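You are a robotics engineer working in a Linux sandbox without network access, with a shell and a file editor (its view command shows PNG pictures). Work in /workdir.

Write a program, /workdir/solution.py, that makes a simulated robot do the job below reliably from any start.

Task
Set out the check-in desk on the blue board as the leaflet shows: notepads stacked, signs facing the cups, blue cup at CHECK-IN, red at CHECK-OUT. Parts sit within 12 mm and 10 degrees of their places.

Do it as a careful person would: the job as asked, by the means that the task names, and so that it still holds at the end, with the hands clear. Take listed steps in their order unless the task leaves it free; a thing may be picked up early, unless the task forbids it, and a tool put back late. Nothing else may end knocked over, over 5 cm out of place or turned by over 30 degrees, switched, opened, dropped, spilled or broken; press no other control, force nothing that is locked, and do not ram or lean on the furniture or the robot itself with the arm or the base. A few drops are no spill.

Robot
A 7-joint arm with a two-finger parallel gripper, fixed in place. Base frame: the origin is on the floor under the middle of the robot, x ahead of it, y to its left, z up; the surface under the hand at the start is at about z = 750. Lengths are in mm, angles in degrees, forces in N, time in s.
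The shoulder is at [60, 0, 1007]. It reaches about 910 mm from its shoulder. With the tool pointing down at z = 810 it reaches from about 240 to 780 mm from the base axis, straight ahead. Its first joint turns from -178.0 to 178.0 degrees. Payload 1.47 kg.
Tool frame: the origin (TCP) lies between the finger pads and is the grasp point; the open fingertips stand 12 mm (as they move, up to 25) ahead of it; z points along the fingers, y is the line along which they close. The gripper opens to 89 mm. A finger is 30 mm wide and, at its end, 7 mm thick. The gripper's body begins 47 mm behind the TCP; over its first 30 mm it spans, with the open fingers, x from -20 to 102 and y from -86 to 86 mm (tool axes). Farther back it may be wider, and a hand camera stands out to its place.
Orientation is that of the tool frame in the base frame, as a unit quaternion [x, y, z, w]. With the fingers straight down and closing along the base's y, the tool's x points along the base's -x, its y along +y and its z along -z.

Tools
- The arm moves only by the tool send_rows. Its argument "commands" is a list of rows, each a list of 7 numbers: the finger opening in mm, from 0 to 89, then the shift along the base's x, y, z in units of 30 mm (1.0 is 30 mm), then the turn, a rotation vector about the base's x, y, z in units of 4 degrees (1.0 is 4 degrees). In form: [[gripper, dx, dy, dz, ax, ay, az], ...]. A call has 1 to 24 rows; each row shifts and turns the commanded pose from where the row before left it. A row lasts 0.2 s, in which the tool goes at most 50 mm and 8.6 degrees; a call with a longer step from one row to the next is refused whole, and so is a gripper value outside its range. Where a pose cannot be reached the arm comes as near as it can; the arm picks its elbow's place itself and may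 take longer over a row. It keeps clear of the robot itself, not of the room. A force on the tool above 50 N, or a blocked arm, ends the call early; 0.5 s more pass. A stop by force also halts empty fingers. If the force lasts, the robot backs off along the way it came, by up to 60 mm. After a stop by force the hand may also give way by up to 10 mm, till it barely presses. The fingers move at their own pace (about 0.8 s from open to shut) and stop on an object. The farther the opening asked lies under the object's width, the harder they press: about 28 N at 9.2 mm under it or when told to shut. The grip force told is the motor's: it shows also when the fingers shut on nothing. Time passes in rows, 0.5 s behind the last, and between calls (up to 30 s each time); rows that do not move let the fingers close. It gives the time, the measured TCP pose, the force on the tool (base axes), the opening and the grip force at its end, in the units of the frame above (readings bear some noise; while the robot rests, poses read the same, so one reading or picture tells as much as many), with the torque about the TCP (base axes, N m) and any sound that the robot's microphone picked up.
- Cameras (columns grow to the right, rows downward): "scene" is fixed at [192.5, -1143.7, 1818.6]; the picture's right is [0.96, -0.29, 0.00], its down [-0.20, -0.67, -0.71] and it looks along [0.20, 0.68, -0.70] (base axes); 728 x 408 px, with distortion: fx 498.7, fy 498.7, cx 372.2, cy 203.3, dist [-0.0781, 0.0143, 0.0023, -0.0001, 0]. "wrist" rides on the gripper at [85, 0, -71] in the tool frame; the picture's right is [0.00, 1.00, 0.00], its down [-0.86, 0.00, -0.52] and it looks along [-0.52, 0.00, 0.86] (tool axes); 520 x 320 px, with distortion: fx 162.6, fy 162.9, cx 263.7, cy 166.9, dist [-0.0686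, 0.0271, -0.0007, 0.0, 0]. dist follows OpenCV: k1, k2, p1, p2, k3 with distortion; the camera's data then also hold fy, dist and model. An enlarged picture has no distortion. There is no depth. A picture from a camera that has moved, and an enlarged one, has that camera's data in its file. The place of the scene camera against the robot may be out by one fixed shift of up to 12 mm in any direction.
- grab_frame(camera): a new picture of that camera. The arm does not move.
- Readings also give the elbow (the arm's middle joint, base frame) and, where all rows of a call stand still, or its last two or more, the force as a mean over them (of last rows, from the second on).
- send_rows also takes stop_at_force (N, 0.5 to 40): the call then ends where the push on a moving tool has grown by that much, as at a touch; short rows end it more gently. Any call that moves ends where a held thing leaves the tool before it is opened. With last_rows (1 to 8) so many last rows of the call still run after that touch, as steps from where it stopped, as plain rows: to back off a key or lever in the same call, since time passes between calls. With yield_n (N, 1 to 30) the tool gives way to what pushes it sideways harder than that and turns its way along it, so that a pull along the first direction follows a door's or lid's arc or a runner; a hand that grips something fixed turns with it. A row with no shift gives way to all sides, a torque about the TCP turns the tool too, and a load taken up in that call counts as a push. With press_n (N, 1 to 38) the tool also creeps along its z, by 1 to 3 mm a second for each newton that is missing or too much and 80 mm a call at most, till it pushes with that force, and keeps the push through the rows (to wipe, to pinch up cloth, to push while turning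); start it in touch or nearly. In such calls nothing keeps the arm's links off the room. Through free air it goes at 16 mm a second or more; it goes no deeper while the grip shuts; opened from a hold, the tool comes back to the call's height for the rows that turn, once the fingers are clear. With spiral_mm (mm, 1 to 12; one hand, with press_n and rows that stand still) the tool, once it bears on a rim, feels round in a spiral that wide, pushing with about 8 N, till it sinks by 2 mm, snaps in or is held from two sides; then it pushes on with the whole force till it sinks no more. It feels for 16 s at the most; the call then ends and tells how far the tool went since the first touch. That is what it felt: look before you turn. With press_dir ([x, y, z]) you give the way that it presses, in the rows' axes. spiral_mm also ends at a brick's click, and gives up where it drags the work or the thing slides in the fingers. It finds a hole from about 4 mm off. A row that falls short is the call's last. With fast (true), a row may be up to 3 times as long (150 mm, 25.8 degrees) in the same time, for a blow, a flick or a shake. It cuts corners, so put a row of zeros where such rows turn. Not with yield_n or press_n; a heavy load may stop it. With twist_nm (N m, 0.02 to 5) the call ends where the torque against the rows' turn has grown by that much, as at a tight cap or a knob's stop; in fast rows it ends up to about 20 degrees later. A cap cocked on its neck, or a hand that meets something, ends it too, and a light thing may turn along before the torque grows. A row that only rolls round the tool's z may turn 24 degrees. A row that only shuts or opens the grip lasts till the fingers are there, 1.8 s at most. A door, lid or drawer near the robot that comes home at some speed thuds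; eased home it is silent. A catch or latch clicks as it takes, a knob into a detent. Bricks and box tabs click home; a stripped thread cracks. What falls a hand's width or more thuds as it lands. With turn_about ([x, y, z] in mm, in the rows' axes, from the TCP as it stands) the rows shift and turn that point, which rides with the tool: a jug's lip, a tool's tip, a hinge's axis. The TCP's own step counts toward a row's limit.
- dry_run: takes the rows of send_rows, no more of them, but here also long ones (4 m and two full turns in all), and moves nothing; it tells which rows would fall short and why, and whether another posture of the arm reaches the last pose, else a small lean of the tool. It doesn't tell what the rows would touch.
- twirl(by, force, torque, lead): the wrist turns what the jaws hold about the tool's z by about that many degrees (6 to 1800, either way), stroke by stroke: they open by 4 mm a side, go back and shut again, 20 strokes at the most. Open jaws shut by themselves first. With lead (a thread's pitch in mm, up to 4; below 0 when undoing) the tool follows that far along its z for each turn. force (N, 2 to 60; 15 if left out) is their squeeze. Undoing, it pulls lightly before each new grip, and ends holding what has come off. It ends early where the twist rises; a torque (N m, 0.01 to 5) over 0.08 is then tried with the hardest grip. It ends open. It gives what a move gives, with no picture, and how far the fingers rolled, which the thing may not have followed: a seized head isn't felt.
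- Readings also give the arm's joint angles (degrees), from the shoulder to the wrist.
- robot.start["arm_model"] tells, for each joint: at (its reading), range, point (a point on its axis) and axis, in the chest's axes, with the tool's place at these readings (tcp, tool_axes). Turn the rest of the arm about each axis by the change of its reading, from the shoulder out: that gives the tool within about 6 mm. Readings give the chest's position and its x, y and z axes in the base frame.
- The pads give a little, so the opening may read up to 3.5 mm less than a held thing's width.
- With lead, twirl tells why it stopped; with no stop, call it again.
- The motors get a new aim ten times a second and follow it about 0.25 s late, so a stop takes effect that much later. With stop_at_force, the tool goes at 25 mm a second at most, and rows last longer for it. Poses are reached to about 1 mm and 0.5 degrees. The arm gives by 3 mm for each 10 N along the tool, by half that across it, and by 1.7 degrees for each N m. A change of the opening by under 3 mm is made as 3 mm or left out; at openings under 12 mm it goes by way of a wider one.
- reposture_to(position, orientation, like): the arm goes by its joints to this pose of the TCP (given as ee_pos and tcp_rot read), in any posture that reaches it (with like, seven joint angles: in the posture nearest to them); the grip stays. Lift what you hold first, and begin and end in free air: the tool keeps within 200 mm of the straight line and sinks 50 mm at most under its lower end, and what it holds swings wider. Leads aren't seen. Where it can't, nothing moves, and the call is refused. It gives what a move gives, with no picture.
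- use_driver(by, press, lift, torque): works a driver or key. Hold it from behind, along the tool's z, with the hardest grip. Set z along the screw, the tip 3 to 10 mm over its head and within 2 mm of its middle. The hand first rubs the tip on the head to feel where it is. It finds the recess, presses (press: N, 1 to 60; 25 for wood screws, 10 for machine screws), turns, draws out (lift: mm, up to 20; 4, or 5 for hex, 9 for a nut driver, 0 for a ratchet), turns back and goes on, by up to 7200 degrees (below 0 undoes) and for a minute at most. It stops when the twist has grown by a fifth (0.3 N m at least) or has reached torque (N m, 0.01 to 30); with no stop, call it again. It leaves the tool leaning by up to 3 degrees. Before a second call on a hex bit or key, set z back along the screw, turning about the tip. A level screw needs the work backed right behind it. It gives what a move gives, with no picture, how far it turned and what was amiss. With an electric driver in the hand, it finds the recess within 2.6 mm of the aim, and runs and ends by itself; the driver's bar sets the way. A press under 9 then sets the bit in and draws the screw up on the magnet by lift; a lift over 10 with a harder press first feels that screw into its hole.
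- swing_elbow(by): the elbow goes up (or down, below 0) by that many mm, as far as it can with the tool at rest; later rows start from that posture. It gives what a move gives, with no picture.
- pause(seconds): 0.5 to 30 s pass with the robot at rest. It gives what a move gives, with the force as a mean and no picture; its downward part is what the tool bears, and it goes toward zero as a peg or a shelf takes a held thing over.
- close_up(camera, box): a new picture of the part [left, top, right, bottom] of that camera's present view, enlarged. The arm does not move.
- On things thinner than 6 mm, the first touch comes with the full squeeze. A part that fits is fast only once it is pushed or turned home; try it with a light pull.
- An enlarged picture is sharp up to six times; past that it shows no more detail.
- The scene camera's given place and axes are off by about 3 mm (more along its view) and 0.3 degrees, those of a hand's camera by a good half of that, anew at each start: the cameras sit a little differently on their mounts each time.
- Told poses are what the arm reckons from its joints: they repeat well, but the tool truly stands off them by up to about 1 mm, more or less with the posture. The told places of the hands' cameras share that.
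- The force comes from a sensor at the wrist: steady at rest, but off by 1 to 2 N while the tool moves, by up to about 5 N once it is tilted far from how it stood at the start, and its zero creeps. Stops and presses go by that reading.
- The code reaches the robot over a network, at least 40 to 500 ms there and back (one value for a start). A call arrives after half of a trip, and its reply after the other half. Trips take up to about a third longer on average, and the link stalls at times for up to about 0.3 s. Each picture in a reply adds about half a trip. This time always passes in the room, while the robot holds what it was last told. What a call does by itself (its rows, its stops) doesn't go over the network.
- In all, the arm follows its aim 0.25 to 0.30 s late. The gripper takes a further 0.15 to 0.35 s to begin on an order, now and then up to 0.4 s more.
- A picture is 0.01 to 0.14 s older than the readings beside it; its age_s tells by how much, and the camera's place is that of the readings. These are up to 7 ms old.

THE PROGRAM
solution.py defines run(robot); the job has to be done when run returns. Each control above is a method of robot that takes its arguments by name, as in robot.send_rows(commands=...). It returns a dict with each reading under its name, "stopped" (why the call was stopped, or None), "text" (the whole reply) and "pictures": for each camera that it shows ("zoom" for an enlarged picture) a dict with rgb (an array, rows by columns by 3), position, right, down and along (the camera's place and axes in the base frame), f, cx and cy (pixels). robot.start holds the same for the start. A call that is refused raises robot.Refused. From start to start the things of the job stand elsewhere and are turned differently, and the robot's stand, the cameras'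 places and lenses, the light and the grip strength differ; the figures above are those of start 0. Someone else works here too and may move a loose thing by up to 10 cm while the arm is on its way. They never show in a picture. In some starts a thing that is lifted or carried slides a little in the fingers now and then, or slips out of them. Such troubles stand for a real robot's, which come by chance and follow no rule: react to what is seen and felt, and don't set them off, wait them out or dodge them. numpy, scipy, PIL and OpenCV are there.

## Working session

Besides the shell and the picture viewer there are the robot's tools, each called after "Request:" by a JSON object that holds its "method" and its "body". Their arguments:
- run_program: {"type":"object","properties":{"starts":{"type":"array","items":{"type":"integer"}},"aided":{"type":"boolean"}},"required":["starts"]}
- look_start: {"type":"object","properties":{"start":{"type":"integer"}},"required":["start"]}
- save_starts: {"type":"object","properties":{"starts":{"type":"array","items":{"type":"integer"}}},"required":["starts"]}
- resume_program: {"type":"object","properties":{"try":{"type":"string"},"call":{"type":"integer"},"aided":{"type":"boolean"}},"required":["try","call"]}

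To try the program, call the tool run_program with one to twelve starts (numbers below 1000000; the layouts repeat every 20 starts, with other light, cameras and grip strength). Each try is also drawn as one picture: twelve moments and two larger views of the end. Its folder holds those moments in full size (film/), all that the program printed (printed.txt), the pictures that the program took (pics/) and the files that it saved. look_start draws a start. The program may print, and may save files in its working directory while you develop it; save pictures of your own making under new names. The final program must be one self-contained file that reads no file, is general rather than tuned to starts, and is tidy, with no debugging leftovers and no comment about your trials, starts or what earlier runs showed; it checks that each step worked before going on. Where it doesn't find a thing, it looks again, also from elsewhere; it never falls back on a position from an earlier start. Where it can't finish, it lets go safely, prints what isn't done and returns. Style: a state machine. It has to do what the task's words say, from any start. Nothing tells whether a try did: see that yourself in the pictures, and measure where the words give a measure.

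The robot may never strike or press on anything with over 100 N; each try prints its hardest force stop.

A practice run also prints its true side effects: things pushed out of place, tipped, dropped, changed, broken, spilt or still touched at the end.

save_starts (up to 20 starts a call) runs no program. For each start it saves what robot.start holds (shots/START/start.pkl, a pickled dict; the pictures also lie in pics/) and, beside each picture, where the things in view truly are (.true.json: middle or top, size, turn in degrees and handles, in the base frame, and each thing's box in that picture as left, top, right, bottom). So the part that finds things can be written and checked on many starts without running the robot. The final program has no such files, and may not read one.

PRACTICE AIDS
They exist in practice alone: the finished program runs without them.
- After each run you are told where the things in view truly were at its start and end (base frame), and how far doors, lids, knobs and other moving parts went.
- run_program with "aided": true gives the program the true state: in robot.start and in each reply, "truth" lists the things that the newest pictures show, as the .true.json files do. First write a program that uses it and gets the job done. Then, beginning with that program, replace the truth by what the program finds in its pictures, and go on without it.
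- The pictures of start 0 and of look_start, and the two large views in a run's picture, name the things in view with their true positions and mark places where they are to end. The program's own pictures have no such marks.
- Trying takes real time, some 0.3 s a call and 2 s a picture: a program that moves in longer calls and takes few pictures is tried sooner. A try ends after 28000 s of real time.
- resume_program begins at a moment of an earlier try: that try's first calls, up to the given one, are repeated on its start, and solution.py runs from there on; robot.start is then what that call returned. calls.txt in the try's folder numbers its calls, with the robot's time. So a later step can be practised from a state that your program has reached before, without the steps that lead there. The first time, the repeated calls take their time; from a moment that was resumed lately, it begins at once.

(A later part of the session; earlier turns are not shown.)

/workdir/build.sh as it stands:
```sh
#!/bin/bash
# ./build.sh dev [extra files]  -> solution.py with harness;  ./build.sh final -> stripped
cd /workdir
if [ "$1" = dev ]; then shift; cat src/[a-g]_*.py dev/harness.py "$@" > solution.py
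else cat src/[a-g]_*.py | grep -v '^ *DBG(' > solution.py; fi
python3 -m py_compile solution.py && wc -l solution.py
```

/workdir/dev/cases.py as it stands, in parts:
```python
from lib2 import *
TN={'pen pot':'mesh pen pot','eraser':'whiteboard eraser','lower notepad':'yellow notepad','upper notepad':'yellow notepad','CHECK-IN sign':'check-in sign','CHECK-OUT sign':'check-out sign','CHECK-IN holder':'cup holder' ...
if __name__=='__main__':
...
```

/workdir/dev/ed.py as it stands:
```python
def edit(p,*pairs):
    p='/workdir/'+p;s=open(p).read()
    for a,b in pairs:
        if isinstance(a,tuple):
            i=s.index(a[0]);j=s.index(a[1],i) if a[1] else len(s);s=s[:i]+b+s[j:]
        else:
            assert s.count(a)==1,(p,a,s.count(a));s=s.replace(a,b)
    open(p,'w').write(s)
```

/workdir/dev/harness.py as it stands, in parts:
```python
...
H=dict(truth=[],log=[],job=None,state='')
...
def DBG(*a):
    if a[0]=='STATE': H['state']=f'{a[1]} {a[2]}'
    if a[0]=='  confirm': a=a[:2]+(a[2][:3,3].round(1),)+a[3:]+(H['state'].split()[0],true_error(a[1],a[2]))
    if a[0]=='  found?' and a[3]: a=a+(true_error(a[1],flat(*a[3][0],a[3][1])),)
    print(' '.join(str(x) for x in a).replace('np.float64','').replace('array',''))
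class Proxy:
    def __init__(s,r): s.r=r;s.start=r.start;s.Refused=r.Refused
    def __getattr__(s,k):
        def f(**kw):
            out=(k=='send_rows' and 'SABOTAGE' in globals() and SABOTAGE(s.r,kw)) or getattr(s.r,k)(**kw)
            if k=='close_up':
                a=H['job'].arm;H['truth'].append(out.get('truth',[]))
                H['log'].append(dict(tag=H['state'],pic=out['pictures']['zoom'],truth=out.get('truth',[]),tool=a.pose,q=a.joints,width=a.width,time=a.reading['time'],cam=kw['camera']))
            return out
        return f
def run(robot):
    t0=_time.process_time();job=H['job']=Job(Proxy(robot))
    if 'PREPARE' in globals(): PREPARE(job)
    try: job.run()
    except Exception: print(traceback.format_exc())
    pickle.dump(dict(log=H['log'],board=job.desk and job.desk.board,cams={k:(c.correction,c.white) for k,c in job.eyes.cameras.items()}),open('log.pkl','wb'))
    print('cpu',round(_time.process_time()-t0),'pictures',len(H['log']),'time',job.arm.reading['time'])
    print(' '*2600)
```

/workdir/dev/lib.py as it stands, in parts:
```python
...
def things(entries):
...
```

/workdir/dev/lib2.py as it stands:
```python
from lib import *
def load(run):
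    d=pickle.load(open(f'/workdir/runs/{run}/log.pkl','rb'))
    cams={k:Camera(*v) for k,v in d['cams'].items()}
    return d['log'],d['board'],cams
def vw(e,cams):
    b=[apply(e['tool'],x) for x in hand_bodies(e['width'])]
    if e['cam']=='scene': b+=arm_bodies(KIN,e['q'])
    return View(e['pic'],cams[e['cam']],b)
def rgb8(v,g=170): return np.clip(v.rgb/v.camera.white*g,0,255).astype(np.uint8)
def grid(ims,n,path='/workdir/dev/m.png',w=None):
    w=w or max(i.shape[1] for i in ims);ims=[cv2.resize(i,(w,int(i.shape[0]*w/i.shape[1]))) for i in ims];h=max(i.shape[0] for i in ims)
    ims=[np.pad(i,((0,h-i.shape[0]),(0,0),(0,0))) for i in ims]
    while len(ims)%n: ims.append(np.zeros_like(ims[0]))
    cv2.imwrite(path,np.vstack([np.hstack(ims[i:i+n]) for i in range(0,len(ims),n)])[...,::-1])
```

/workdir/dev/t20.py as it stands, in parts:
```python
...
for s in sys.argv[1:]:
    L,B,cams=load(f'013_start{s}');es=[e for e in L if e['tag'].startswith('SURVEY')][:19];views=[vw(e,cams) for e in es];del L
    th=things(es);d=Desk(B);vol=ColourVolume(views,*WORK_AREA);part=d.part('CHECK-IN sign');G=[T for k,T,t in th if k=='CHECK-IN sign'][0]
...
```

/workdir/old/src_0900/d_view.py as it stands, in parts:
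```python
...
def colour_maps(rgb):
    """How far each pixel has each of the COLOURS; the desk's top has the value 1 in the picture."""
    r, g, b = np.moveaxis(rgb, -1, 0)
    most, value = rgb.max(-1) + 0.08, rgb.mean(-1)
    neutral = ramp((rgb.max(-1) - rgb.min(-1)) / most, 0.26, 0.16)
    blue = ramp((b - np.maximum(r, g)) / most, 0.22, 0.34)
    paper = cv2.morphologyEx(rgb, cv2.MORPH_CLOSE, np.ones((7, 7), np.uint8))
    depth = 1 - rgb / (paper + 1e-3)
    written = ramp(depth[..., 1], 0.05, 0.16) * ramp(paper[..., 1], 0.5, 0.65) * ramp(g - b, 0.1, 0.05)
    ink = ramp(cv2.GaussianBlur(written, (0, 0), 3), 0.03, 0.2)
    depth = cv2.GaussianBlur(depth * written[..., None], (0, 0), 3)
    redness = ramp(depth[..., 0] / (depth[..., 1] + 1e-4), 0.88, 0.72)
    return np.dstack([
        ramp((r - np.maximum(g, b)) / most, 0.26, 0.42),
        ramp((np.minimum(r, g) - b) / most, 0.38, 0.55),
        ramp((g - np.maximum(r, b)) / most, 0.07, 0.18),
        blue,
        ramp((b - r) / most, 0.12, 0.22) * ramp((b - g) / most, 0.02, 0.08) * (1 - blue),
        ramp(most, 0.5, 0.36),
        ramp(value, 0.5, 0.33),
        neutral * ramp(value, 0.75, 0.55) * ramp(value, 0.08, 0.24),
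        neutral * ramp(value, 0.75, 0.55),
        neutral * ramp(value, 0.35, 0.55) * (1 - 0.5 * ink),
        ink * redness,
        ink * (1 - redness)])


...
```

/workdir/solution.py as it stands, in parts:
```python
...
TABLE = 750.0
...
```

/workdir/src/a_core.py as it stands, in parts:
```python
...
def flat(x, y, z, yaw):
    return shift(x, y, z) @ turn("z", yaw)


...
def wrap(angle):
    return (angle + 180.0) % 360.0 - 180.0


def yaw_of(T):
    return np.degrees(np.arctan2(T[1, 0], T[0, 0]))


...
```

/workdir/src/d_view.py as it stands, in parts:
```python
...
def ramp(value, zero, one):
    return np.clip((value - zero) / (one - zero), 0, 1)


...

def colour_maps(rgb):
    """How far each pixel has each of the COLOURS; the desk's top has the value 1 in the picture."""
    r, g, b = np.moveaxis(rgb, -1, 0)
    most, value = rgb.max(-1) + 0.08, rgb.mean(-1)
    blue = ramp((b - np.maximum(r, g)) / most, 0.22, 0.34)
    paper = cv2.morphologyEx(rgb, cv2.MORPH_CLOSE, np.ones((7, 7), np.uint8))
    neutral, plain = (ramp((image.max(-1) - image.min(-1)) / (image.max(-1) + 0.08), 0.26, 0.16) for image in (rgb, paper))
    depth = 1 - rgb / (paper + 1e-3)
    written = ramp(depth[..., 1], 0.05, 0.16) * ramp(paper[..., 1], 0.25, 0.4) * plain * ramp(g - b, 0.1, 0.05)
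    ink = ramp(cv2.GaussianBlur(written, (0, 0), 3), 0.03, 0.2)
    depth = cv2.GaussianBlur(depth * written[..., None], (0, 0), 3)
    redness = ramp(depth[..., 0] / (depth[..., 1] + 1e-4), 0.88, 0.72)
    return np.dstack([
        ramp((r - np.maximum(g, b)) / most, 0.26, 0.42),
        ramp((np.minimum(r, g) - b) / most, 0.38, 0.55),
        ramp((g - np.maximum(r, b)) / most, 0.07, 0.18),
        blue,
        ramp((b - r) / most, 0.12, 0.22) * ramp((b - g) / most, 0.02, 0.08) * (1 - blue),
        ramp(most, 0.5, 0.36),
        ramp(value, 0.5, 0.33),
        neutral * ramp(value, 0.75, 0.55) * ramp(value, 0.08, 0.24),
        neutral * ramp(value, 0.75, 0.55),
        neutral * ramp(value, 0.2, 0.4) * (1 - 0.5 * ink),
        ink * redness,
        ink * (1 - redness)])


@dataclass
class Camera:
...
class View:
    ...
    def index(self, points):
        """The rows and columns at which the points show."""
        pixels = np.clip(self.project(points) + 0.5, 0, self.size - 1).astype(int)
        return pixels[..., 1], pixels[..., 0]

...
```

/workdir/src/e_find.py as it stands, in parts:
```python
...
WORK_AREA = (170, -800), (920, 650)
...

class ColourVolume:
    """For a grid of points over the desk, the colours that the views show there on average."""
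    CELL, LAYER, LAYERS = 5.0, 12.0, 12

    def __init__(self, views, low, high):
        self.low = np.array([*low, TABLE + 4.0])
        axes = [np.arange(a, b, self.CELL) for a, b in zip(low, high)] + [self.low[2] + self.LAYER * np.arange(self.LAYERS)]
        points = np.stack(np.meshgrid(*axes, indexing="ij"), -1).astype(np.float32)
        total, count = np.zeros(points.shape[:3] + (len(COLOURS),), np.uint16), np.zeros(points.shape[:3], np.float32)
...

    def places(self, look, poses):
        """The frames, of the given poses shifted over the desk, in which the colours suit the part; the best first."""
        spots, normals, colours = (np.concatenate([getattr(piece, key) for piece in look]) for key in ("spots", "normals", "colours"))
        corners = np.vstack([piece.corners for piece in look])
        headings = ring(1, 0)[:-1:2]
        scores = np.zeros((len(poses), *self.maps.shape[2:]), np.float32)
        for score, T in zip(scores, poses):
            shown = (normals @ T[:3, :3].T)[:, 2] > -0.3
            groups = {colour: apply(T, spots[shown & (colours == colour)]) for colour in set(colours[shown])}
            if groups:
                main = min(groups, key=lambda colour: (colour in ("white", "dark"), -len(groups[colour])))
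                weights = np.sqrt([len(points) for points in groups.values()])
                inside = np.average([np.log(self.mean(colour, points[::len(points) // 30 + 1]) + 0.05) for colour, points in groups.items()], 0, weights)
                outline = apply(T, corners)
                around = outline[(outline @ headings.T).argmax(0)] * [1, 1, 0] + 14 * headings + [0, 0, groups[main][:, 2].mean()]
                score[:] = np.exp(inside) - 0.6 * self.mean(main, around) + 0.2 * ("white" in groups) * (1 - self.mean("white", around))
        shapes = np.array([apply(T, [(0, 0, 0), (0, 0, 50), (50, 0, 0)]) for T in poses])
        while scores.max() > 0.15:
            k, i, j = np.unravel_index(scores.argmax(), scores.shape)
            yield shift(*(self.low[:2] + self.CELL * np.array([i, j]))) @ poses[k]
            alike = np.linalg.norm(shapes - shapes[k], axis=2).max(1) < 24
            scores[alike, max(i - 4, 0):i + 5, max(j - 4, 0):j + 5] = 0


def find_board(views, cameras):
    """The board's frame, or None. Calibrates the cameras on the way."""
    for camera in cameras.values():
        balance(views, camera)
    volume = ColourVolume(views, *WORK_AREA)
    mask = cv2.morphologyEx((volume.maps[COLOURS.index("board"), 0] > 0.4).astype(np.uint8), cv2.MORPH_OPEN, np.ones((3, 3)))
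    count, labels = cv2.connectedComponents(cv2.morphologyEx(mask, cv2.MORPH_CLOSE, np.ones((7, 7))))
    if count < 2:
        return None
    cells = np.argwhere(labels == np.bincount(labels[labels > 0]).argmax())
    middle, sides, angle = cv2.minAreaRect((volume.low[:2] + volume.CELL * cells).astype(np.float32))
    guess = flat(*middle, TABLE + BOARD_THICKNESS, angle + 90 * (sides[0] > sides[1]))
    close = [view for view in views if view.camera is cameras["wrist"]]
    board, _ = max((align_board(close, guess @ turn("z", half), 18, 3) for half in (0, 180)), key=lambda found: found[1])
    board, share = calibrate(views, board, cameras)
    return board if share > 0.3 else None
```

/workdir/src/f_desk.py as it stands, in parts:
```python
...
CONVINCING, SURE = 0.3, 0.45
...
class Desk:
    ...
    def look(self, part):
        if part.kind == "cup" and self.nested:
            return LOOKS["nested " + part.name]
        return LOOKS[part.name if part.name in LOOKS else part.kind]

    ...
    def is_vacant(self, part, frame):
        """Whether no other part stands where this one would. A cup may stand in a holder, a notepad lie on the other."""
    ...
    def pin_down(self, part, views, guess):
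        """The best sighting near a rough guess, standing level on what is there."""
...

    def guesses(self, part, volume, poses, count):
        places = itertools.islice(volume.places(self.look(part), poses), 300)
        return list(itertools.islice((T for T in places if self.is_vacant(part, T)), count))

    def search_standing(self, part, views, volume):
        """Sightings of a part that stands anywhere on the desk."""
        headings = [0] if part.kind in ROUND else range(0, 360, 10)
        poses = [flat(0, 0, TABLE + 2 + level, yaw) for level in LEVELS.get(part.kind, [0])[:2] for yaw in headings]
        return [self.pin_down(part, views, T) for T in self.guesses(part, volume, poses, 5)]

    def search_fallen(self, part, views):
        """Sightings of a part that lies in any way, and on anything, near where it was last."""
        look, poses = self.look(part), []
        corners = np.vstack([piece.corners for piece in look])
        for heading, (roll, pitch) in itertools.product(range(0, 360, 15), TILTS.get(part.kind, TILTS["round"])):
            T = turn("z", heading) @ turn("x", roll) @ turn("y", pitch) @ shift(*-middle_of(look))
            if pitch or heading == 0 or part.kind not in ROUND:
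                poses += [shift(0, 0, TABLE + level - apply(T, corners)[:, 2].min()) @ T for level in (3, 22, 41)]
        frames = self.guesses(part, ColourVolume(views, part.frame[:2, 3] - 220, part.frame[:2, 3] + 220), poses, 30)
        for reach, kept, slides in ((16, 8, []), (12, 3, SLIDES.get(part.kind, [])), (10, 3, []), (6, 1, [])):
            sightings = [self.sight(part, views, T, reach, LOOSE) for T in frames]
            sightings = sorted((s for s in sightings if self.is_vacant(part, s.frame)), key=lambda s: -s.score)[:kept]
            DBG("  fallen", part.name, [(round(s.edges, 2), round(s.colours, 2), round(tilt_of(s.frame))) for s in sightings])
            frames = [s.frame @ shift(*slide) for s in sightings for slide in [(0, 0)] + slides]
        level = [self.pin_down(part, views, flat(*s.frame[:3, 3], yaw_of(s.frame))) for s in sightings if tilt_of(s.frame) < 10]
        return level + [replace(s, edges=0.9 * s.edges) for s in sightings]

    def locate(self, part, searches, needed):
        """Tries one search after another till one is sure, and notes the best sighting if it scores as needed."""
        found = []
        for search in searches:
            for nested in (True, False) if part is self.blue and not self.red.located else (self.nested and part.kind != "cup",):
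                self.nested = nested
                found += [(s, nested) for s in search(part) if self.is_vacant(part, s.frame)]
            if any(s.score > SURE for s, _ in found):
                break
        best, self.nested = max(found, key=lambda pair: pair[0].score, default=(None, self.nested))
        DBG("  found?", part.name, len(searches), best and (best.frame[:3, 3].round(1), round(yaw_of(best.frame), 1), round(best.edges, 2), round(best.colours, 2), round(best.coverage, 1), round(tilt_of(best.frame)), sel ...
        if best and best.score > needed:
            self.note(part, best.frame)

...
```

```bash
cd /workdir/dev && cat > t21.py <<'E'
# rank of the true sign among the coarse guesses, for variants of the ink map
from cases import *
import inspect
src=open('/workdir/src/d_view.py').read();cm=src[src.index('def colour_maps'):src.index('@dataclass')]
e=open('/workdir/src/e_find.py').read();cv=e[e.index('class ColourVolume'):e.index('def find_board')]
def variant(gate,white,bonus):
    exec(cm.replace('0.25, 0.4) * plain',gate).replace('ramp(value, 0.2, 0.4)',white),S.__dict__)
    exec(cv.replace('0.2 * ("white"',f'{bonus} * ("white"'),S.__dict__)
V=[('0.25, 0.4) * plain','ramp(value, 0.2, 0.4)',0),('0.5, 0.65) * plain','ramp(value, 0.2, 0.4)',0),('0.5, 0.65) * plain','ramp(value, 0.2, 0.4)',0.2),('0.5, 0.65)','ramp(value, 0.35, 0.55)',0),('0.4, 0.55) * plain','ramp(value, 0.2, 0.4)',0)]
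for s in sys.argv[1:]:
    L,B,cams=load(f'013_start{s}');es=[e for e in L if e['tag'].startswith('SURVEY')][:19];del L
    th=things(es);row=[]
    for v in V:
        variant(*v);views=[vw(e,cams) for e in es];d=Desk(B);vol=S.ColourVolume(views,*WORK_AREA);r=[]
        for n in('CHECK-IN sign','CHECK-OUT sign'):
            part=d.part(n);G=[T for k,T,t in th if k==n][0]
            poses=[flat(0,0,TABLE+2+l,y) for l in(20,0) for y in range(0,360,10)]
            g=d.guesses(part,vol,poses,60);r.append(next((i for i,T in enumerate(g) if np.linalg.norm((T-G)[:2,3])<45 and abs(wrap(yaw_of(T)-yaw_of(G)))<15),99))
        row.append(r)
    print(s,row,flush=True)
E
export OMP_NUM_THREADS=1; (python3 t21.py 50 51 52 53 54 55 > /tmp/a.txt 2>&1 &  python3 t21.py 56 57 58 59 60 61 > /tmp/b.txt 2>&1; wait); cat /tmp/a.txt /tmp/b.txt
```

```text
50 [[59, 0], [7, 0], [15, 0], [2, 0], [26, 0]]
51 [[0, 0], [0, 0], [4, 0], [0, 0], [0, 0]]
52 [[2, 0], [0, 0], [3, 0], [0, 0], [1, 0]]
53 [[45, 0], [9, 0], [11, 1], [12, 0], [30, 0]]
54 [[6, 0], [2, 0], [5, 0], [0, 0], [3, 0]]
55 [[0, 0], [0, 0], [1, 0], [0, 0], [0, 0]]
56 [[1, 0], [2, 0], [9, 0], [1, 0], [2, 0]]
57 [[1, 0], [2, 0], [8, 0], [2, 0], [2, 0]]
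58 [[1, 0], [0, 1], [1, 3], [0, 0], [1, 0]]
59 [[7, 0], [4, 0], [16, 0], [3, 0], [5, 0]]
60 [[2, 0], [4, 0], [15, 1], [1, 0], [5, 0]]
61 [[4, 0], [3, 0], [1, 0], [2, 0], [2, 0]]
```

```bash
cd /workdir/dev && python3 - <<'E'
from ed import edit
edit('src/d_view.py',("""    ink = ramp(cv2.GaussianBlur(written, (0, 0), 3), 0.03, 0.2)
""","""    ink = ramp(cv2.GaussianBlur(written, (0, 0), 3), 0.03, 0.2)
    lit = 0.4 + 0.6 * ramp(cv2.GaussianBlur(paper[..., 1], (0, 0), 2), 0.5, 0.65)
"""),("""        ink * redness,
        ink * (1 - redness)])""","""        ink * lit * redness,
        ink * lit * (1 - redness)])"""))
edit('src/e_find.py',("def places(self, look, poses):","def places(self, look, poses, contrast):"),
("""the best first.\"\"\"""","""the best first.

        `contrast` is the bonus for a white part that has no white round it.\"\"\""""),
('0.2 * ("white" in groups)','contrast * ("white" in groups)'))
edit('src/f_desk.py',("def guesses(self, part, volume, poses, count):","def guesses(self, part, volume, poses, count, contrast=0.0):"),
("volume.places(self.look(part), poses)","volume.places(self.look(part), poses, contrast)"),
("+ 220), poses, 30)","+ 220), poses, 30, 0.2)"),
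("""        return [self.pin_down(part, views, T) for T in self.guesses(part, volume, poses, 5)]
""","""        found = []
        for guess in self.guesses(part, volume, poses, 25):
            found.append(self.pin_down(part, views, guess))
            if len(found) >= 5 and any(s.score > SURE and self.is_vacant(part, s.frame) for s in found):
                break
        return found
"""))
E
export OMP_NUM_THREADS=1; (python3 t19.py 013 50 51 52 53 54 55 > /tmp/a.txt 2>&1 &  python3 t19.py 013 56 57 58 59 60 61 > /tmp/b.txt 2>&1; wait); cat /tmp/a.txt /tmp/b.txt
```

```text
50 True pot 0.58/0.12 e1 | era 0.60/0.26 e2 | not 0.70/0.36 e1 | not 0.57/0.24 e1 | sig 0.56/0.13 e1 | sig 0.58/0.31 e2 | hol 0.60/0.13 e1 | hol 0.57/0.13 e1 | cup 0.57/0.35 e2 | gel 0.42/0.15 e1 19s
51 True pot 0.58/0.09 e1 | era 0.50/0.21 e2 | not 0.62/0.34 e2 | not 0.61/0.23 e2 | sig 0.53/0.13 e1 | sig 0.59/0.30 e2 | hol 0.59/0.12 e1 | hol 0.59/0.12 e1 | cup 0.59/0.40 e1 | gel 0.44/0.04 e1 19s
52 True pot 0.52/0.18 e1 | era 0.45/0.18 e1 | not 0.59/0.34 e2 | not 0.57/0.34 e1 | sig 0.59/0.16 e2 | sig 0.55/0.27 e1 | hol 0.57/0.17 e2 | hol 0.52/0.17 e1 | cup 0.53/0.35 e1 | gel 0.38/0.06 e1 18s
53 True pot 0.58/0.20 e1 | era 0.53/0.20 e3 | not 0.64/0.30 e3 | not 0.61/0.30 e2 | sig 0.55/0.30 e1 | sig 0.51/0.27 e2 | hol 0.58/0.23 e2 | hol 0.55/0.23 e1 | cup 0.51/0.31 e1 | gel 0.38/0.07 e1 24s
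54 True pot 0.54/0.11 e1 | era 0.46/0.23 e1 | not 0.60/0.28 e1 | not 0.58/0.33 e2 | sig 0.50/0.23 e0 | sig 0.55/0.28 e1 | hol 0.58/0.12 e1 | hol 0.56/0.12 e1 | cup 0.54/0.36 e1 | gel 0.42/0.06 e1 20s
55 True pot 0.58/0.16 e2 | era 0.60/0.23 e2 | not 0.62/0.28 e1 | not 0.61/0.32 e2 | sig 0.58/0.29 e2 | sig 0.57/0.33 e2 | hol 0.57/0.11 e2 | hol 0.54/0.12 e2 | cup 0.57/0.37 e1 | gel 0.43/0.06 e2 20s
56 True pot 0.54/0.09 e2 | era 0.61/0.26 e0 | not 0.73/0.28 e2 | not 0.65/0.28 e1 | sig 0.61/0.21 e1 | sig 0.59/0.34 e0 | hol 0.60/0.09 e1 | hol 0.58/0.12 e0 | cup 0.56/0.35 e1 | gel 0.40/0.05 e2 18s
57 True pot 0.57/0.15 e2 | era 0.56/0.22 e2 | not 0.73/0.34 e1 | not 0.68/0.36 e1 | sig 0.59/0.28 e2 | sig 0.56/0.34 e2 | hol 0.61/0.17 e1 | hol 0.57/0.17 e2 | cup 0.52/0.33 e1 | gel 0.41/0.06 e2 19s
58 True pot 0.55/0.14 e0 | era 0.47/0.20 e1 | not 0.60/0.32 e1 | not 0.57/0.25 e1 | sig 0.50/0.24 e1 | sig 0.55/0.27 e0 | hol 0.59/0.16 e1 | hol 0.57/0.16 e0 | cup 0.55/0.37 e1 | gel 0.44/0.05 e1 19s
59 True pot 0.56/0.21 e0 | era 0.48/0.23 e1 | not 0.68/0.40 e0 | not 0.60/0.34 e0 | sig 0.50/0.18 e1 | sig 0.52/0.24 e1 | hol 0.61/0.24 e1 | hol 0.59/0.24 e1 | cup 0.59/0.40 e1 | gel 0.43/0.05 e0 17s
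60 True pot 0.58/0.22 e1 | era 0.51/0.22 e1 | not 0.63/0.38 e3 | not 0.62/0.22 e3 | sig 0.55/0.16 e1 | sig 0.50/0.27 e1 | hol 0.57/0.30 e0 | hol 0.49/0.30 e0 | cup 0.49/0.31 e1 | gel 0.39/0.05 e1 17s
61 True pot 0.57/0.16 e0 | era 0.47/0.16 e0 | not 0.62/0.32 e1 | not 0.58/0.26 e0 | sig 0.57/0.28 e1 | sig 0.55/0.30 e1 | hol 0.60/0.16 e1 | hol 0.55/0.16 e0 | cup 0.53/0.36 e1 | gel 0.43/0.07 e1 20s
```

```bash
cd /workdir/dev && export OMP_NUM_THREADS=1; (python3 t16.py 26 0 > /tmp/a.txt 2>&1 &  python3 t16.py 26 1 > /tmp/b.txt 2>&1; wait); cat /tmp/a.txt /tmp/b.txt
```

```text
62 CHECK-OUT sign 0.29 0.85 cov 10.6 err [  2.6  11.4 -12.8] tilt 5 111 19s
62 red cup 0.63 0.99 cov 8.9 err [ 0.2 -0.6  0.9] tilt 82 83 10s
63 CHECK-IN sign 0.41 0.79 cov 10.5 err [-2.1  2.4  3.6] tilt 39 33 13s
63 CHECK-OUT holder 0.53 0.74 cov 10.8 err [-1.7  0.8  1.9] tilt 86 86 8s
65 CHECK-IN sign 0.38 0.78 cov 10.9 err [-0.6  0.8  0.4] tilt 33 33 15s
66 hand gel 0.47 0.78 cov 5.7 err [-0.8 -0.   0.5] tilt 90 90 7s
69 CHECK-IN holder 0.56 0.66 cov 12.5 err [-2.  -0.9  0.8] tilt 0 0 7s
62 CHECK-IN holder 0.63 0.86 cov 6.3 err [ 1.  -0.8  0.6] tilt 86 86 6s
62 hand gel 0.48 0.87 cov 9.6 err [ 1.  -0.   6.2] tilt 3 0 11s
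63 CHECK-IN holder 0.48 0.97 cov 7.0 err [-0.8  0.7 -2. ] tilt 21 20 3s
65 pen pot 0.48 1.00 cov 11.2 err [0.3 0.1 0.5] tilt 32 32 12s
66 blue cup 0.61 0.98 cov 7.0 err [-0.1 -0.2 -0.9] tilt 46 47 9s
69 CHECK-IN sign 0.30 0.85 cov 11.8 err [43.6  9.1  1.5] tilt 51 51 18s
69 blue cup 0.53 0.97 cov 10.2 err [-1.  -1.  -0.5] tilt 82 83 11s
```

```bash
cd /workdir/dev && python3 - <<'E'
from ed import edit
edit('dev/harness.py',("""a=H['job'].arm;H['truth'].append(out.get('truth',[]))
                H['log'].append(dict(""","""a=H['job'].arm;H['truth']=H['truth'][-30:]+[out.get('truth',[])];H['n']=H.get('n',0)+1
                keep(dict("""),
("class Proxy:","""def keep(e):
    with open('stream.pkl','ab') as f: pickle.dump(e,f)
class Proxy:"""),
("""    pickle.dump(dict(log=H['log'],board""","""    pickle.dump(dict(board"""),
("len(H['log'])","H.get('n')"),
("""    if a[0]=='STATE': H['state']=f'{a[1]} {a[2]}'
""","""    if a[0]=='STATE':
        H['state']=f'{a[1]} {a[2]}';j=H['job']
        if j.desk and a[1] in('SEARCH','APPROACH'):
            with open('desks.pkl','ab') as f: pickle.dump(dict(tag=H['state'],n=H.get('n'),nested=j.desk.nested,fixtures=j.desk.fixtures,parts=[dict(p.__dict__) for p in j.desk.parts],q=j.arm.joints,tool=j.arm.pose),f)
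"""),
("'time',job.arm.reading['time'])","'time',job.arm.reading['time'],'MB',__import__('resource').getrusage(0).ru_maxrss//1000)"))
edit('dev/lib2.py',("    return d['log'],d['board'],cams","    return d['log'] if 'log' in d else stream(run,'stream'),d['board'],cams"),
("def load(run):","""def stream(run,name):
    out=[]
    with open(f'/workdir/runs/{run}/{name}.pkl','rb') as f:
        while f.peek(1): out.append(pickle.load(f))
    return out
def load(run):"""))
E
cd .. && rm -rf old/src_0930 && cp -r src old/src_0930 && ./build.sh dev && ls -la runs/013_start50 && free -m
```

```text
1878 solution.py
total 72660
drwxr-xr-x  4 agent agent     4096 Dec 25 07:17 .
drwxr-xr-x 46 agent agent     4096 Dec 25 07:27 ..
-rw-r--r--  1 agent agent     7682 Jan  1  1970 calls.txt
drwxr-xr-x  2 agent agent     4096 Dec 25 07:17 film
-rw-r--r--  1 agent agent  1373264 Jan  1  1970 film.png
-rw-r--r--  1 agent agent 72853744 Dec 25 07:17 log.pkl
drwxr-xr-x  2 agent agent    12288 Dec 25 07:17 pics
-rw-r--r--  1 agent agent    43036 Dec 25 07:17 printed.txt
-rw-r--r--  1 agent agent    86466 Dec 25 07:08 solution.py
               total        used        free      shared  buff/cache   available
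Mem:            3984         352        2973          13         896        3632
Swap:              0           0           0
```

Request:
{"method": "run_program", "body": {"starts": [70,71,72,73,74,75,76,77], "aided": true}}

```text
start 70: the program ran to its end; ended at 610 s after 402 calls; force stops 0; side effects: none; picture: runs/015_start70/film.png
truly, at the start (base frame, mm): mesh pen pot middle [520.0, -445.0, 800.0], turned -91.0 degrees; whiteboard eraser middle [525.0, 262.0, 769.0], turned -1.0 degrees; yellow notepad middle [327.0, 338.0, 792.0], turned -89.0 degrees; yellow notepad middle [366.0, -539.0, 792.0], turned -93.0 degrees; hand gel middle [731.0, -261.0, 802.0], turned -84.0 degrees; check-in sign middle [695.0, -456.0, 770.0], turned 159.0 degrees; check-out sign middle [720.0, 231.0, 770.0], turned 1.0 degrees; cup holder middle [723.0, -60.0, 765.0], turned -112.0 degrees; blue paper cup middle [725.0, 73.0, 790.0], turned -115.0 degrees; cup holder middle [743.0, -165.0, 765.0], turned -89.0 degrees; red paper cup middle [725.0, 73.0, 798.0], turned -115.0 degrees; desk board middle [445.0, -100.0, 773.0], turned -90.0 degrees; right notepad cover middle [366.0, -540.0, 795.0], turned to -0.0 degrees (shut 0.0, open 182.0); notepad rest middle [366.0, -539.0, 770.0], turned -93.0 degrees; check-in sign face middle [701.0, -439.0, 793.0], turned to -0.9 degrees (shut -55.0, open 60.0); sign rest middle [695.0, -456.0, 760.0], turned -20.0 degrees
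truly, at the end (base frame, mm): mesh pen pot middle [559.0, 98.0, 806.0], turned -34.0 degrees; whiteboard eraser middle [560.0, -300.0, 775.0], turned -1.0 degrees; yellow notepad middle [542.0, -95.0, 788.0], turned -90.0 degrees; yellow notepad middle [542.0, -100.0, 782.0], turned -90.0 degrees; hand gel middle [305.0, -99.0, 808.0], turned -117.0 degrees; check-in sign middle [393.0, 52.0, 756.0], turned -90.0 degrees; check-out sign middle [392.0, -251.0, 756.0], turned -90.0 degrees; cup holder middle [304.0, 50.0, 771.0], turned -94.0 degrees; blue paper cup middle [303.0, 51.0, 800.0], turned -75.0 degrees; cup holder middle [305.0, -250.0, 771.0], turned -92.0 degrees; red paper cup middle [305.0, -249.0, 800.0], turned -133.0 degrees; check-in sign face middle [375.0, 52.0, 779.0], turned to -1.2 degrees (shut -55.0, open 60.0); notepad rest middle [327.0, 338.0, 770.0], turned -89.0 degrees; desk board middle [445.0, -100.0, 773.0], turned -90.0 degrees; left notepad cover middle [542.0, -96.0, 791.0], turned to -0.0 degrees (shut 0.0, open 182.0); check-out sign face middle [374.0, -251.0, 779.0], turned to -1.2 degrees (shut -55.0, open 60.0)
truly, parts that move: right notepad cover turns from 0 (shut) to 182 (open) degrees: -0 at the start, -0 to -0 on the way, -0 at the end; check-in sign face turns from -55 (shut) to 60 (open) degrees: -0.9 at the start, -2.2 to 4.9 on the way, -1.2 at the end; left notepad cover turns from 0 (shut) to 182 (open) degrees: -0 at the start, -0 to -0 on the way, -0 at the end; check-out sign face turns from -55 (shut) to 60 (open) degrees: -0.9 at the start, -8.9 to 5.1 on the way, -1.2 at the end

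start 71: the program ran to its end; ended at 940 s after 615 calls; force stops 0; side effects: none; picture: runs/015_start71/film.png
truly, at the start (base frame, mm): mesh pen pot middle [511.0, -355.0, 800.0], turned -95.0 degrees; whiteboard eraser middle [530.0, 370.0, 769.0], turned 0.0 degrees; yellow notepad middle [350.0, 400.0, 792.0], turned -88.0 degrees; yellow notepad middle [320.0, -447.0, 792.0], turned -96.0 degrees; hand gel middle [704.0, -185.0, 802.0], turned -98.0 degrees; check-in sign middle [725.0, -341.0, 770.0], turned 178.0 degrees; check-out sign middle [721.0, 354.0, 770.0], turned -3.0 degrees; cup holder middle [701.0, 56.0, 765.0], turned -99.0 degrees; blue paper cup middle [716.0, 210.0, 790.0], turned -107.0 degrees; cup holder middle [721.0, -60.0, 765.0], turned -101.0 degrees; red paper cup middle [716.0, 210.0, 798.0], turned -107.0 degrees; left notepad cover middle [350.0, 399.0, 795.0], turned to -0.0 degrees (shut 0.0, open 182.0); desk board middle [445.0, 0.0, 773.0], turned -90.0 degrees; check-out sign face middle [720.0, 336.0, 793.0], turned to -0.9 degrees (shut -55.0, open 60.0)
truly, at the end (base frame, mm): mesh pen pot middle [562.0, 198.0, 806.0], turned -38.0 degrees; whiteboard eraser middle [561.0, -201.0, 775.0], turned 0.0 degrees; yellow notepad middle [350.0, 400.0, 792.0], turned -88.0 degrees; yellow notepad middle [356.0, -450.0, 792.0], turned -99.0 degrees; hand gel middle [304.0, 1.0, 808.0], turned -117.0 degrees; check-in sign middle [395.0, 148.0, 756.0], turned -90.0 degrees; check-out sign middle [391.0, -150.0, 756.0], turned -90.0 degrees; cup holder middle [305.0, -150.0, 771.0], turned -135.0 degrees; blue paper cup middle [306.0, 149.0, 800.0], turned -95.0 degrees; cup holder middle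 [305.0, 150.0, 771.0], turned -64.0 degrees; red paper cup middle [305.0, -151.0, 800.0], turned -158.0 degrees; check-in sign face middle [377.0, 148.0, 779.0], turned to -1.1 degrees (shut -55.0, open 60.0); desk board middle [445.0, 0.0, 773.0], turned -90.0 degrees; left notepad cover middle [350.0, 399.0, 795.0], turned to -0.0 degrees (shut 0.0, open 182.0); check-out sign face middle [373.0, -150.0, 779.0], turned to -1.2 degrees (shut -55.0, open 60.0)
truly, parts that move: left notepad cover turns from 0 (shut) to 182 (open) degrees: -0 at the start, -0 to -0 on the way, -0 at the end; check-out sign face turns from -55 (shut) to 60 (open) degrees: -0.9 at the start, -2 to 6.4 on the way, -1.2 at the end; right notepad cover turns from 0 (shut) to 182 (open) degrees: -0 at the start, -0 to -0 on the way, -0 at the end; check-in sign face turns from -55 (shut) to 60 (open) degrees: -0.9 at the start, -2.5 to 5 on the way, -1.1 at the end

start 72: the program ran to its end; ended at 955 s after 604 calls; force stops 0; side effects: none; picture: runs/015_start72/film.png
truly, at the start (base frame, mm): mesh pen pot middle [497.0, -548.0, 800.0], turned -91.0 degrees; whiteboard eraser middle [523.0, 154.0, 769.0], turned 11.0 degrees; yellow notepad middle [340.0, 229.0, 792.0], turned -87.0 degrees; yellow notepad middle [342.0, -604.0, 792.0], turned -88.0 degrees; hand gel middle [738.0, -390.0, 802.0], turned -68.0 degrees; check-in sign middle [717.0, -565.0, 770.0], turned -176.0 degrees; check-out sign middle [718.0, 153.0, 770.0], turned -3.0 degrees; cup holder middle [728.0, -147.0, 765.0], turned -110.0 degrees; blue paper cup middle [735.0, -26.0, 790.0], turned -96.0 degrees; cup holder middle [740.0, -255.0, 765.0], turned -109.0 degrees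; red paper cup middle [735.0, -26.0, 798.0], turned -96.0 degrees; left notepad cover middle [340.0, 229.0, 795.0], turned to -0.0 degrees (shut 0.0, open 182.0); notepad rest middle [340.0, 229.0, 770.0], turned -87.0 degrees; check-out sign face middle [716.0, 135.0, 793.0], turned to -0.9 degrees (shut -55.0, open 60.0); sign rest middle [718.0, 153.0, 760.0], turned 176.0 degrees; desk board middle [445.0, -200.0, 773.0], turned -90.0 degrees
truly, at the end (base frame, mm): mesh pen pot middle [562.0, 0.0, 806.0], turned -39.0 degrees; whiteboard eraser middle [560.0, -400.0, 775.0], turned 0.0 degrees; yellow notepad middle [542.0, -200.0, 782.0], turned -90.0 degrees; yellow notepad middle [542.0, -202.0, 788.0], turned -90.0 degrees; hand gel middle [305.0, -199.0, 808.0], turned -108.0 degrees; check-in sign middle [395.0, -49.0, 756.0], turned -92.0 degrees; check-out sign middle [393.0, -350.0, 756.0], turned -90.0 degrees; cup holder middle [305.0, -50.0, 771.0], turned -79.0 degrees; blue paper cup middle [306.0, -50.0, 800.0], turned -132.0 degrees; cup holder middle [304.0, -350.0, 771.0], turned -114.0 degrees; red paper cup middle [304.0, -350.0, 800.0], turned -176.0 degrees; notepad rest middle [340.0, 229.0, 770.0], turned -87.0 degrees; check-in sign face middle [377.0, -48.0, 779.0], turned to -1.1 degrees (shut -55.0, open 60.0); desk board middle [445.0, -200.0, 773.0], turned -90.0 degrees; right notepad cover middle [542.0, -203.0, 791.0], turned to -0.0 degrees (shut 0.0, open 182.0)
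truly, parts that move: left notepad cover turns from 0 (shut) to 182 (open) degrees: -0 at the start, -0 to -0 on the way, -0 at the end; check-out sign face turns from -55 (shut) to 60 (open) degrees: -0.9 at the start, -2.9 to 4.9 on the way, -1.1 at the end; right notepad cover turns from 0 (shut) to 182 (open) degrees: -0 at the start, -0 to -0 on the way, -0 at the end; check-in sign face turns from -55 (shut) to 60 (open) degrees: -0.9 at the start, -2.9 to 5.3 on the way, -1.1 at the end

start 73: the program ran to its end; ended at 502 s after 329 calls; force stops 0; side effects: none; picture: runs/015_start73/film.png
truly, at the start (base frame, mm): mesh pen pot middle [509.0, -480.0, 800.0], turned -94.0 degrees; whiteboard eraser middle [528.0, 272.0, 769.0], turned -12.0 degrees; yellow notepad middle [327.0, 309.0, 792.0], turned -79.0 degrees; yellow notepad middle [340.0, -535.0, 792.0], turned -89.0 degrees; hand gel middle [722.0, -284.0, 802.0], turned -84.0 degrees; check-in sign middle [711.0, -464.0, 770.0], turned 156.0 degrees; check-out sign middle [732.0, 240.0, 770.0], turned 7.0 degrees; cup holder middle [714.0, -56.0, 765.0], turned -84.0 degrees; blue paper cup middle [711.0, 103.0, 790.0], turned -88.0 degrees; cup holder middle [705.0, -179.0, 765.0], turned -68.0 degrees; red paper cup middle [711.0, 103.0, 798.0], turned -88.0 degrees; desk board middle [445.0, -100.0, 773.0], turned -90.0 degrees; left notepad cover middle [327.0, 308.0, 795.0], turned to -0.0 degrees (shut 0.0, open 182.0); check-out sign face middle [734.0, 222.0, 793.0], turned to -0.9 degrees (shut -55.0, open 60.0); sign rest middle [732.0, 240.0, 760.0], turned -174.0 degrees
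truly, at the end (base frame, mm): mesh pen pot middle [559.0, 100.0, 806.0], turned -33.0 degrees; whiteboard eraser middle [560.0, -299.0, 775.0], turned 0.0 degrees; yellow notepad middle [542.0, -97.0, 788.0], turned -90.0 degrees; yellow notepad middle [542.0, -99.0, 782.0], turned -90.0 degrees; hand gel middle [305.0, -99.0, 808.0], turned -113.0 degrees; check-in sign middle [394.0, 50.0, 756.0], turned -89.0 degrees; check-out sign middle [394.0, -249.0, 756.0], turned -90.0 degrees; cup holder middle [305.0, 51.0, 771.0], turned -68.0 degrees; blue paper cup middle [305.0, 52.0, 800.0], turned -83.0 degrees; cup holder middle [305.0, -249.0, 771.0], turned -99.0 degrees; red paper cup middle [304.0, -248.0, 800.0], turned -140.0 degrees; check-in sign face middle [376.0, 50.0, 779.0], turned to -1.2 degrees (shut -55.0, open 60.0); notepad rest middle [327.0, 309.0, 770.0], turned -79.0 degrees; desk board middle [445.0, -100.0, 773.0], turned -90.0 degrees; left notepad cover middle [542.0, -98.0, 791.0], turned to -0.0 degrees (shut 0.0, open 182.0); check-out sign face middle [376.0, -249.0, 779.0], turned to -1.2 degrees (shut -55.0, open 60.0)
truly, parts that move: left notepad cover turns from 0 (shut) to 182 (open) degrees: -0 at the start, -0 to -0 on the way, -0 at the end; check-out sign face turns from -55 (shut) to 60 (open) degrees: -0.9 at the start, -2.6 to 4.9 on the way, -1.2 at the end; right notepad cover turns from 0 (shut) to 182 (open) degrees: -0 at the start, -0 to -0 on the way, -0 at the end; check-in sign face turns from -55 (shut) to 60 (open) degrees: -0.9 at the start, -2.8 to 5.1 on the way, -1.2 at the end

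start 74: the program ran to its end; ended at 493 s after 331 calls; force stops 0; side effects: none; picture: runs/015_start74/film.png
truly, at the start (base frame, mm): mesh pen pot middle [553.0, -374.0, 800.0], turned -102.0 degrees; whiteboard eraser middle [513.0, 380.0, 769.0], turned 0.0 degrees; yellow notepad middle [323.0, 401.0, 792.0], turned -87.0 degrees; yellow notepad middle [357.0, -417.0, 792.0], turned -92.0 degrees; hand gel middle [729.0, -179.0, 802.0], turned -64.0 degrees; check-in sign middle [736.0, -361.0, 770.0], turned 163.0 degrees; check-out sign middle [716.0, 338.0, 770.0], turned -3.0 degrees; cup holder middle [711.0, 82.0, 765.0], turned -106.0 degrees; blue paper cup middle [714.0, 179.0, 790.0], turned -71.0 degrees; cup holder middle [721.0, -52.0, 765.0], turned -107.0 degrees; red paper cup middle [714.0, 179.0, 798.0], turned -71.0 degrees; desk board middle [445.0, 0.0, 773.0], turned -90.0 degrees; right notepad cover middle [357.0, -418.0, 795.0], turned to -0.0 degrees (shut 0.0, open 182.0); notepad rest middle [357.0, -417.0, 770.0], turned -92.0 degrees; check-in sign face middle [742.0, -344.0, 793.0], turned to -0.9 degrees (shut -55.0, open 60.0)
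truly, at the end (base frame, mm): mesh pen pot middle [558.0, 202.0, 806.0], turned -44.0 degrees; whiteboard eraser middle [561.0, -200.0, 775.0], turned 0.0 degrees; yellow notepad middle [543.0, 2.0, 782.0], turned -90.0 degrees; yellow notepad middle [542.0, -2.0, 788.0], turned -90.0 degrees; hand gel middle [304.0, 1.0, 808.0], turned 11.0 degrees; check-in sign middle [394.0, 149.0, 756.0], turned -90.0 degrees; check-out sign middle [392.0, -149.0, 756.0], turned -90.0 degrees; cup holder middle [304.0, -151.0, 771.0], turned -144.0 degrees; blue paper cup middle [304.0, 151.0, 800.0], turned -54.0 degrees; cup holder middle [304.0, 151.0, 771.0], turned -72.0 degrees; red paper cup middle [303.0, -151.0, 800.0], turned -118.0 degrees; check-in sign face middle [376.0, 149.0, 779.0], turned to -1.2 degrees (shut -55.0, open 60.0); desk board middle [445.0, 0.0, 773.0], turned -90.0 degrees; right notepad cover middle [542.0, -3.0, 791.0], turned to -0.0 degrees (shut 0.0, open 182.0); left notepad cover middle [543.0, 2.0, 785.0], turned to -0.0 degrees (shut 0.0, open 182.0); check-out sign face middle [374.0, -149.0, 779.0], turned to -1.2 degrees (shut -55.0, open 60.0)
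truly, parts that move: right notepad cover turns from 0 (shut) to 182 (open) degrees: -0 at the start, -0 to -0 on the way, -0 at the end; check-in sign face turns from -55 (shut) to 60 (open) degrees: -0.9 at the start, -2.7 to 5.1 on the way, -1.2 at the end; left notepad cover turns from 0 (shut) to 182 (open) degrees: -0 at the start, -0 to -0 on the way, -0 at the end; check-out sign face turns from -55 (shut) to 60 (open) degrees: -0.9 at the start, -2.7 to 5.2 on the way, -1.2 at the end

start 75: the program ran to its end; ended at 563 s after 359 calls; force stops 0; side effects: none; picture: runs/015_start75/film.png
truly, at the start (base frame, mm): mesh pen pot middle [512.0, -408.0, 800.0], turned -73.0 degrees; whiteboard eraser middle [528.0, 296.0, 769.0], turned 4.0 degrees; yellow notepad middle [340.0, 378.0, 792.0], turned -83.0 degrees; yellow notepad middle [335.0, -455.0, 792.0], turned -87.0 degrees; hand gel middle [694.0, -207.0, 802.0], turned -92.0 degrees; check-in sign middle [711.0, -393.0, 770.0], turned -166.0 degrees; check-out sign middle [727.0, 298.0, 770.0], turned 11.0 degrees; cup holder middle [701.0, -8.0, 765.0], turned -90.0 degrees; blue paper cup middle [720.0, 126.0, 790.0], turned -101.0 degrees; cup holder middle [700.0, -119.0, 765.0], turned -85.0 degrees; red paper cup middle [720.0, 126.0, 798.0], turned -101.0 degrees; right notepad cover middle [335.0, -456.0, 795.0], turned to -0.0 degrees (shut 0.0, open 182.0); desk board middle [445.0, -50.0, 773.0], turned -90.0 degrees; check-in sign face middle [707.0, -375.0, 793.0], turned to -0.9 degrees (shut -55.0, open 60.0)
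truly, at the end (base frame, mm): mesh pen pot middle [561.0, 148.0, 806.0], turned -14.0 degrees; whiteboard eraser middle [561.0, -251.0, 775.0], turned 0.0 degrees; yellow notepad middle [542.0, -48.0, 788.0], turned -90.0 degrees; yellow notepad middle [542.0, -51.0, 782.0], turned -90.0 degrees; hand gel middle [306.0, -52.0, 808.0], turned -116.0 degrees; check-in sign middle [393.0, 99.0, 756.0], turned -89.0 degrees; check-out sign middle [394.0, -201.0, 756.0], turned -90.0 degrees; cup holder middle [304.0, 99.0, 771.0], turned -68.0 degrees; blue paper cup middle [305.0, 100.0, 800.0], turned -59.0 degrees; cup holder middle [305.0, -201.0, 771.0], turned -114.0 degrees; red paper cup middle [306.0, -200.0, 800.0], turned -120.0 degrees; check-in sign face middle [375.0, 98.0, 779.0], turned to -0.9 degrees (shut -55.0, open 60.0); desk board middle [445.0, -50.0, 773.0], turned -90.0 degrees; notepad rest middle [340.0, 378.0, 770.0], turned -83.0 degrees; left notepad cover middle [542.0, -49.0, 791.0], turned to -0.0 degrees (shut 0.0, open 182.0); check-out sign face middle [377.0, -201.0, 779.0], turned to -1.2 degrees (shut -55.0, open 60.0)
truly, parts that move: right notepad cover turns from 0 (shut) to 182 (open) degrees: -0 at the start, -0 to 0.1 on the way, -0 at the end; check-in sign face turns from -55 (shut) to 60 (open) degrees: -0.9 at the start, -2.2 to 5.2 on the way, -0.9 at the end; left notepad cover turns from 0 (shut) to 182 (open) degrees: -0 at the start, -0 to -0 on the way, -0 at the end; check-out sign face turns from -55 (shut) to 60 (open) degrees: -0.9 at the start, -2.3 to 5 on the way, -1.2 at the end

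start 76: the program ran to its end; ended at 563 s after 326 calls; force stops 0; side effects: none; picture: runs/015_start76/film.png
truly, at the start (base frame, mm): mesh pen pot middle [519.0, -462.0, 800.0], turned -94.0 degrees; whiteboard eraser middle [530.0, 265.0, 769.0], turned 1.0 degrees; yellow notepad middle [321.0, 313.0, 792.0], turned -93.0 degrees; yellow notepad middle [334.0, -505.0, 792.0], turned -92.0 degrees; hand gel middle [738.0, -296.0, 802.0], turned -79.0 degrees; check-in sign middle [741.0, -459.0, 770.0], turned -174.0 degrees; check-out sign middle [719.0, 258.0, 770.0], turned 1.0 degrees; cup holder middle [707.0, -12.0, 765.0], turned -106.0 degrees; blue paper cup middle [716.0, 94.0, 790.0], turned -67.0 degrees; cup holder middle [718.0, -153.0, 765.0], turned -98.0 degrees; red paper cup middle [716.0, 94.0, 798.0], turned -67.0 degrees; desk board middle [445.0, -100.0, 773.0], turned -90.0 degrees; left notepad cover middle [321.0, 312.0, 795.0], turned to -0.0 degrees (shut 0.0, open 182.0); check-out sign face middle [719.0, 240.0, 793.0], turned to -0.9 degrees (shut -55.0, open 60.0)
truly, at the end (base frame, mm): mesh pen pot middle [557.0, 99.0, 806.0], turned -39.0 degrees; whiteboard eraser middle [560.0, -301.0, 775.0], turned 0.0 degrees; yellow notepad middle [542.0, -98.0, 788.0], turned -90.0 degrees; yellow notepad middle [542.0, -99.0, 782.0], turned -90.0 degrees; hand gel middle [305.0, -100.0, 808.0], turned -137.0 degrees; check-in sign middle [390.0, 53.0, 756.0], turned -91.0 degrees; check-out sign middle [392.0, -250.0, 756.0], turned -90.0 degrees; cup holder middle [305.0, 50.0, 771.0], turned -130.0 degrees; blue paper cup middle [305.0, 50.0, 800.0], turned -60.0 degrees; cup holder middle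 [304.0, -250.0, 771.0], turned -135.0 degrees; red paper cup middle [303.0, -250.0, 800.0], turned -117.0 degrees; check-in sign face middle [371.0, 53.0, 780.0], turned to 0.6 degrees (shut -55.0, open 60.0); notepad rest middle [321.0, 313.0, 770.0], turned -93.0 degrees; desk board middle [445.0, -100.0, 773.0], turned -90.0 degrees; left notepad cover middle [542.0, -99.0, 791.0], turned to -0.0 degrees (shut 0.0, open 182.0); check-out sign face middle [374.0, -250.0, 779.0], turned to -1.2 degrees (shut -55.0, open 60.0)
truly, parts that move: left notepad cover turns from 0 (shut) to 182 (open) degrees: -0 at the start, -0 to -0 on the way, -0 at the end; check-out sign face turns from -55 (shut) to 60 (open) degrees: -0.9 at the start, -20.2 to 5.1 on the way, -1.2 at the end; right notepad cover turns from 0 (shut) to 182 (open) degrees: -0 at the start, -0 to -0 on the way, -0 at the end; check-in sign face turns from -55 (shut) to 60 (open) degrees: -0.9 at the start, -1.5 to 5.8 on the way, 0.6 at the end

start 77: the program ran to its end; ended at 694 s after 428 calls; force stops 0; side effects: none; picture: runs/015_start77/film.png
truly, at the start (base frame, mm): mesh pen pot middle [513.0, -469.0, 800.0], turned -86.0 degrees; whiteboard eraser middle [511.0, 242.0, 769.0], turned 19.0 degrees; yellow notepad middle [331.0, -529.0, 792.0], turned -77.0 degrees; hand gel middle [737.0, -303.0, 802.0], turned -109.0 degrees; check-in sign middle [704.0, -453.0, 770.0], turned -169.0 degrees; check-out sign middle [718.0, 227.0, 770.0], turned 1.0 degrees; cup holder middle [727.0, -34.0, 765.0], turned -114.0 degrees; blue paper cup middle [708.0, 80.0, 790.0], turned -82.0 degrees; cup holder middle [725.0, -155.0, 765.0], turned -111.0 degrees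; red paper cup middle [708.0, 80.0, 798.0], turned -82.0 degrees; left notepad cover middle [325.0, 326.0, 795.0], turned to -0.0 degrees (shut 0.0, open 182.0); check-out sign face middle [718.0, 209.0, 793.0], turned to -0.9 degrees (shut -55.0, open 60.0); sign rest middle [718.0, 227.0, 760.0], turned 180.0 degrees
truly, at the end (base frame, mm): mesh pen pot middle [559.0, 97.0, 806.0], turned -29.0 degrees; whiteboard eraser middle [561.0, -301.0, 775.0], turned 0.0 degrees; yellow notepad middle [542.0, -99.0, 788.0], turned -90.0 degrees; yellow notepad middle [542.0, -99.0, 782.0], turned -90.0 degrees; hand gel middle [305.0, -100.0, 808.0], turned -168.0 degrees; check-in sign middle [392.0, 49.0, 756.0], turned -90.0 degrees; check-out sign middle [390.0, -250.0, 756.0], turned -90.0 degrees; cup holder middle [304.0, 49.0, 771.0], turned -73.0 degrees; blue paper cup middle [303.0, 50.0, 800.0], turned -78.0 degrees; cup holder middle [305.0, -250.0, 771.0], turned -142.0 degrees; red paper cup middle [304.0, -249.0, 800.0], turned -135.0 degrees; check-in sign face middle [374.0, 49.0, 779.0], turned to -1.2 degrees (shut -55.0, open 60.0); notepad rest middle [325.0, 327.0, 770.0], turned -94.0 degrees; desk board middle [445.0, -100.0, 773.0], turned -90.0 degrees; left notepad cover middle [542.0, -100.0, 791.0], turned to -0.0 degrees (shut 0.0, open 182.0); check-out sign face middle [372.0, -250.0, 779.0], turned to -1.2 degrees (shut -55.0, open 60.0)
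truly, parts that move: left notepad cover turns from 0 (shut) to 182 (open) degrees: -0 at the start, -0 to -0 on the way, -0 at the end; check-out sign face turns from -55 (shut) to 60 (open) degrees: -0.9 at the start, -2.7 to 6.2 on the way, -1.2 at the end; right notepad cover turns from 0 (shut) to 182 (open) degrees: -0 at the start, -0 to -0 on the way, -0 at the end; check-in sign face turns from -55 (shut) to 60 (open) degrees: -0.9 at the start, -3.3 to 5.2 on the way, -1.2 at the end
```

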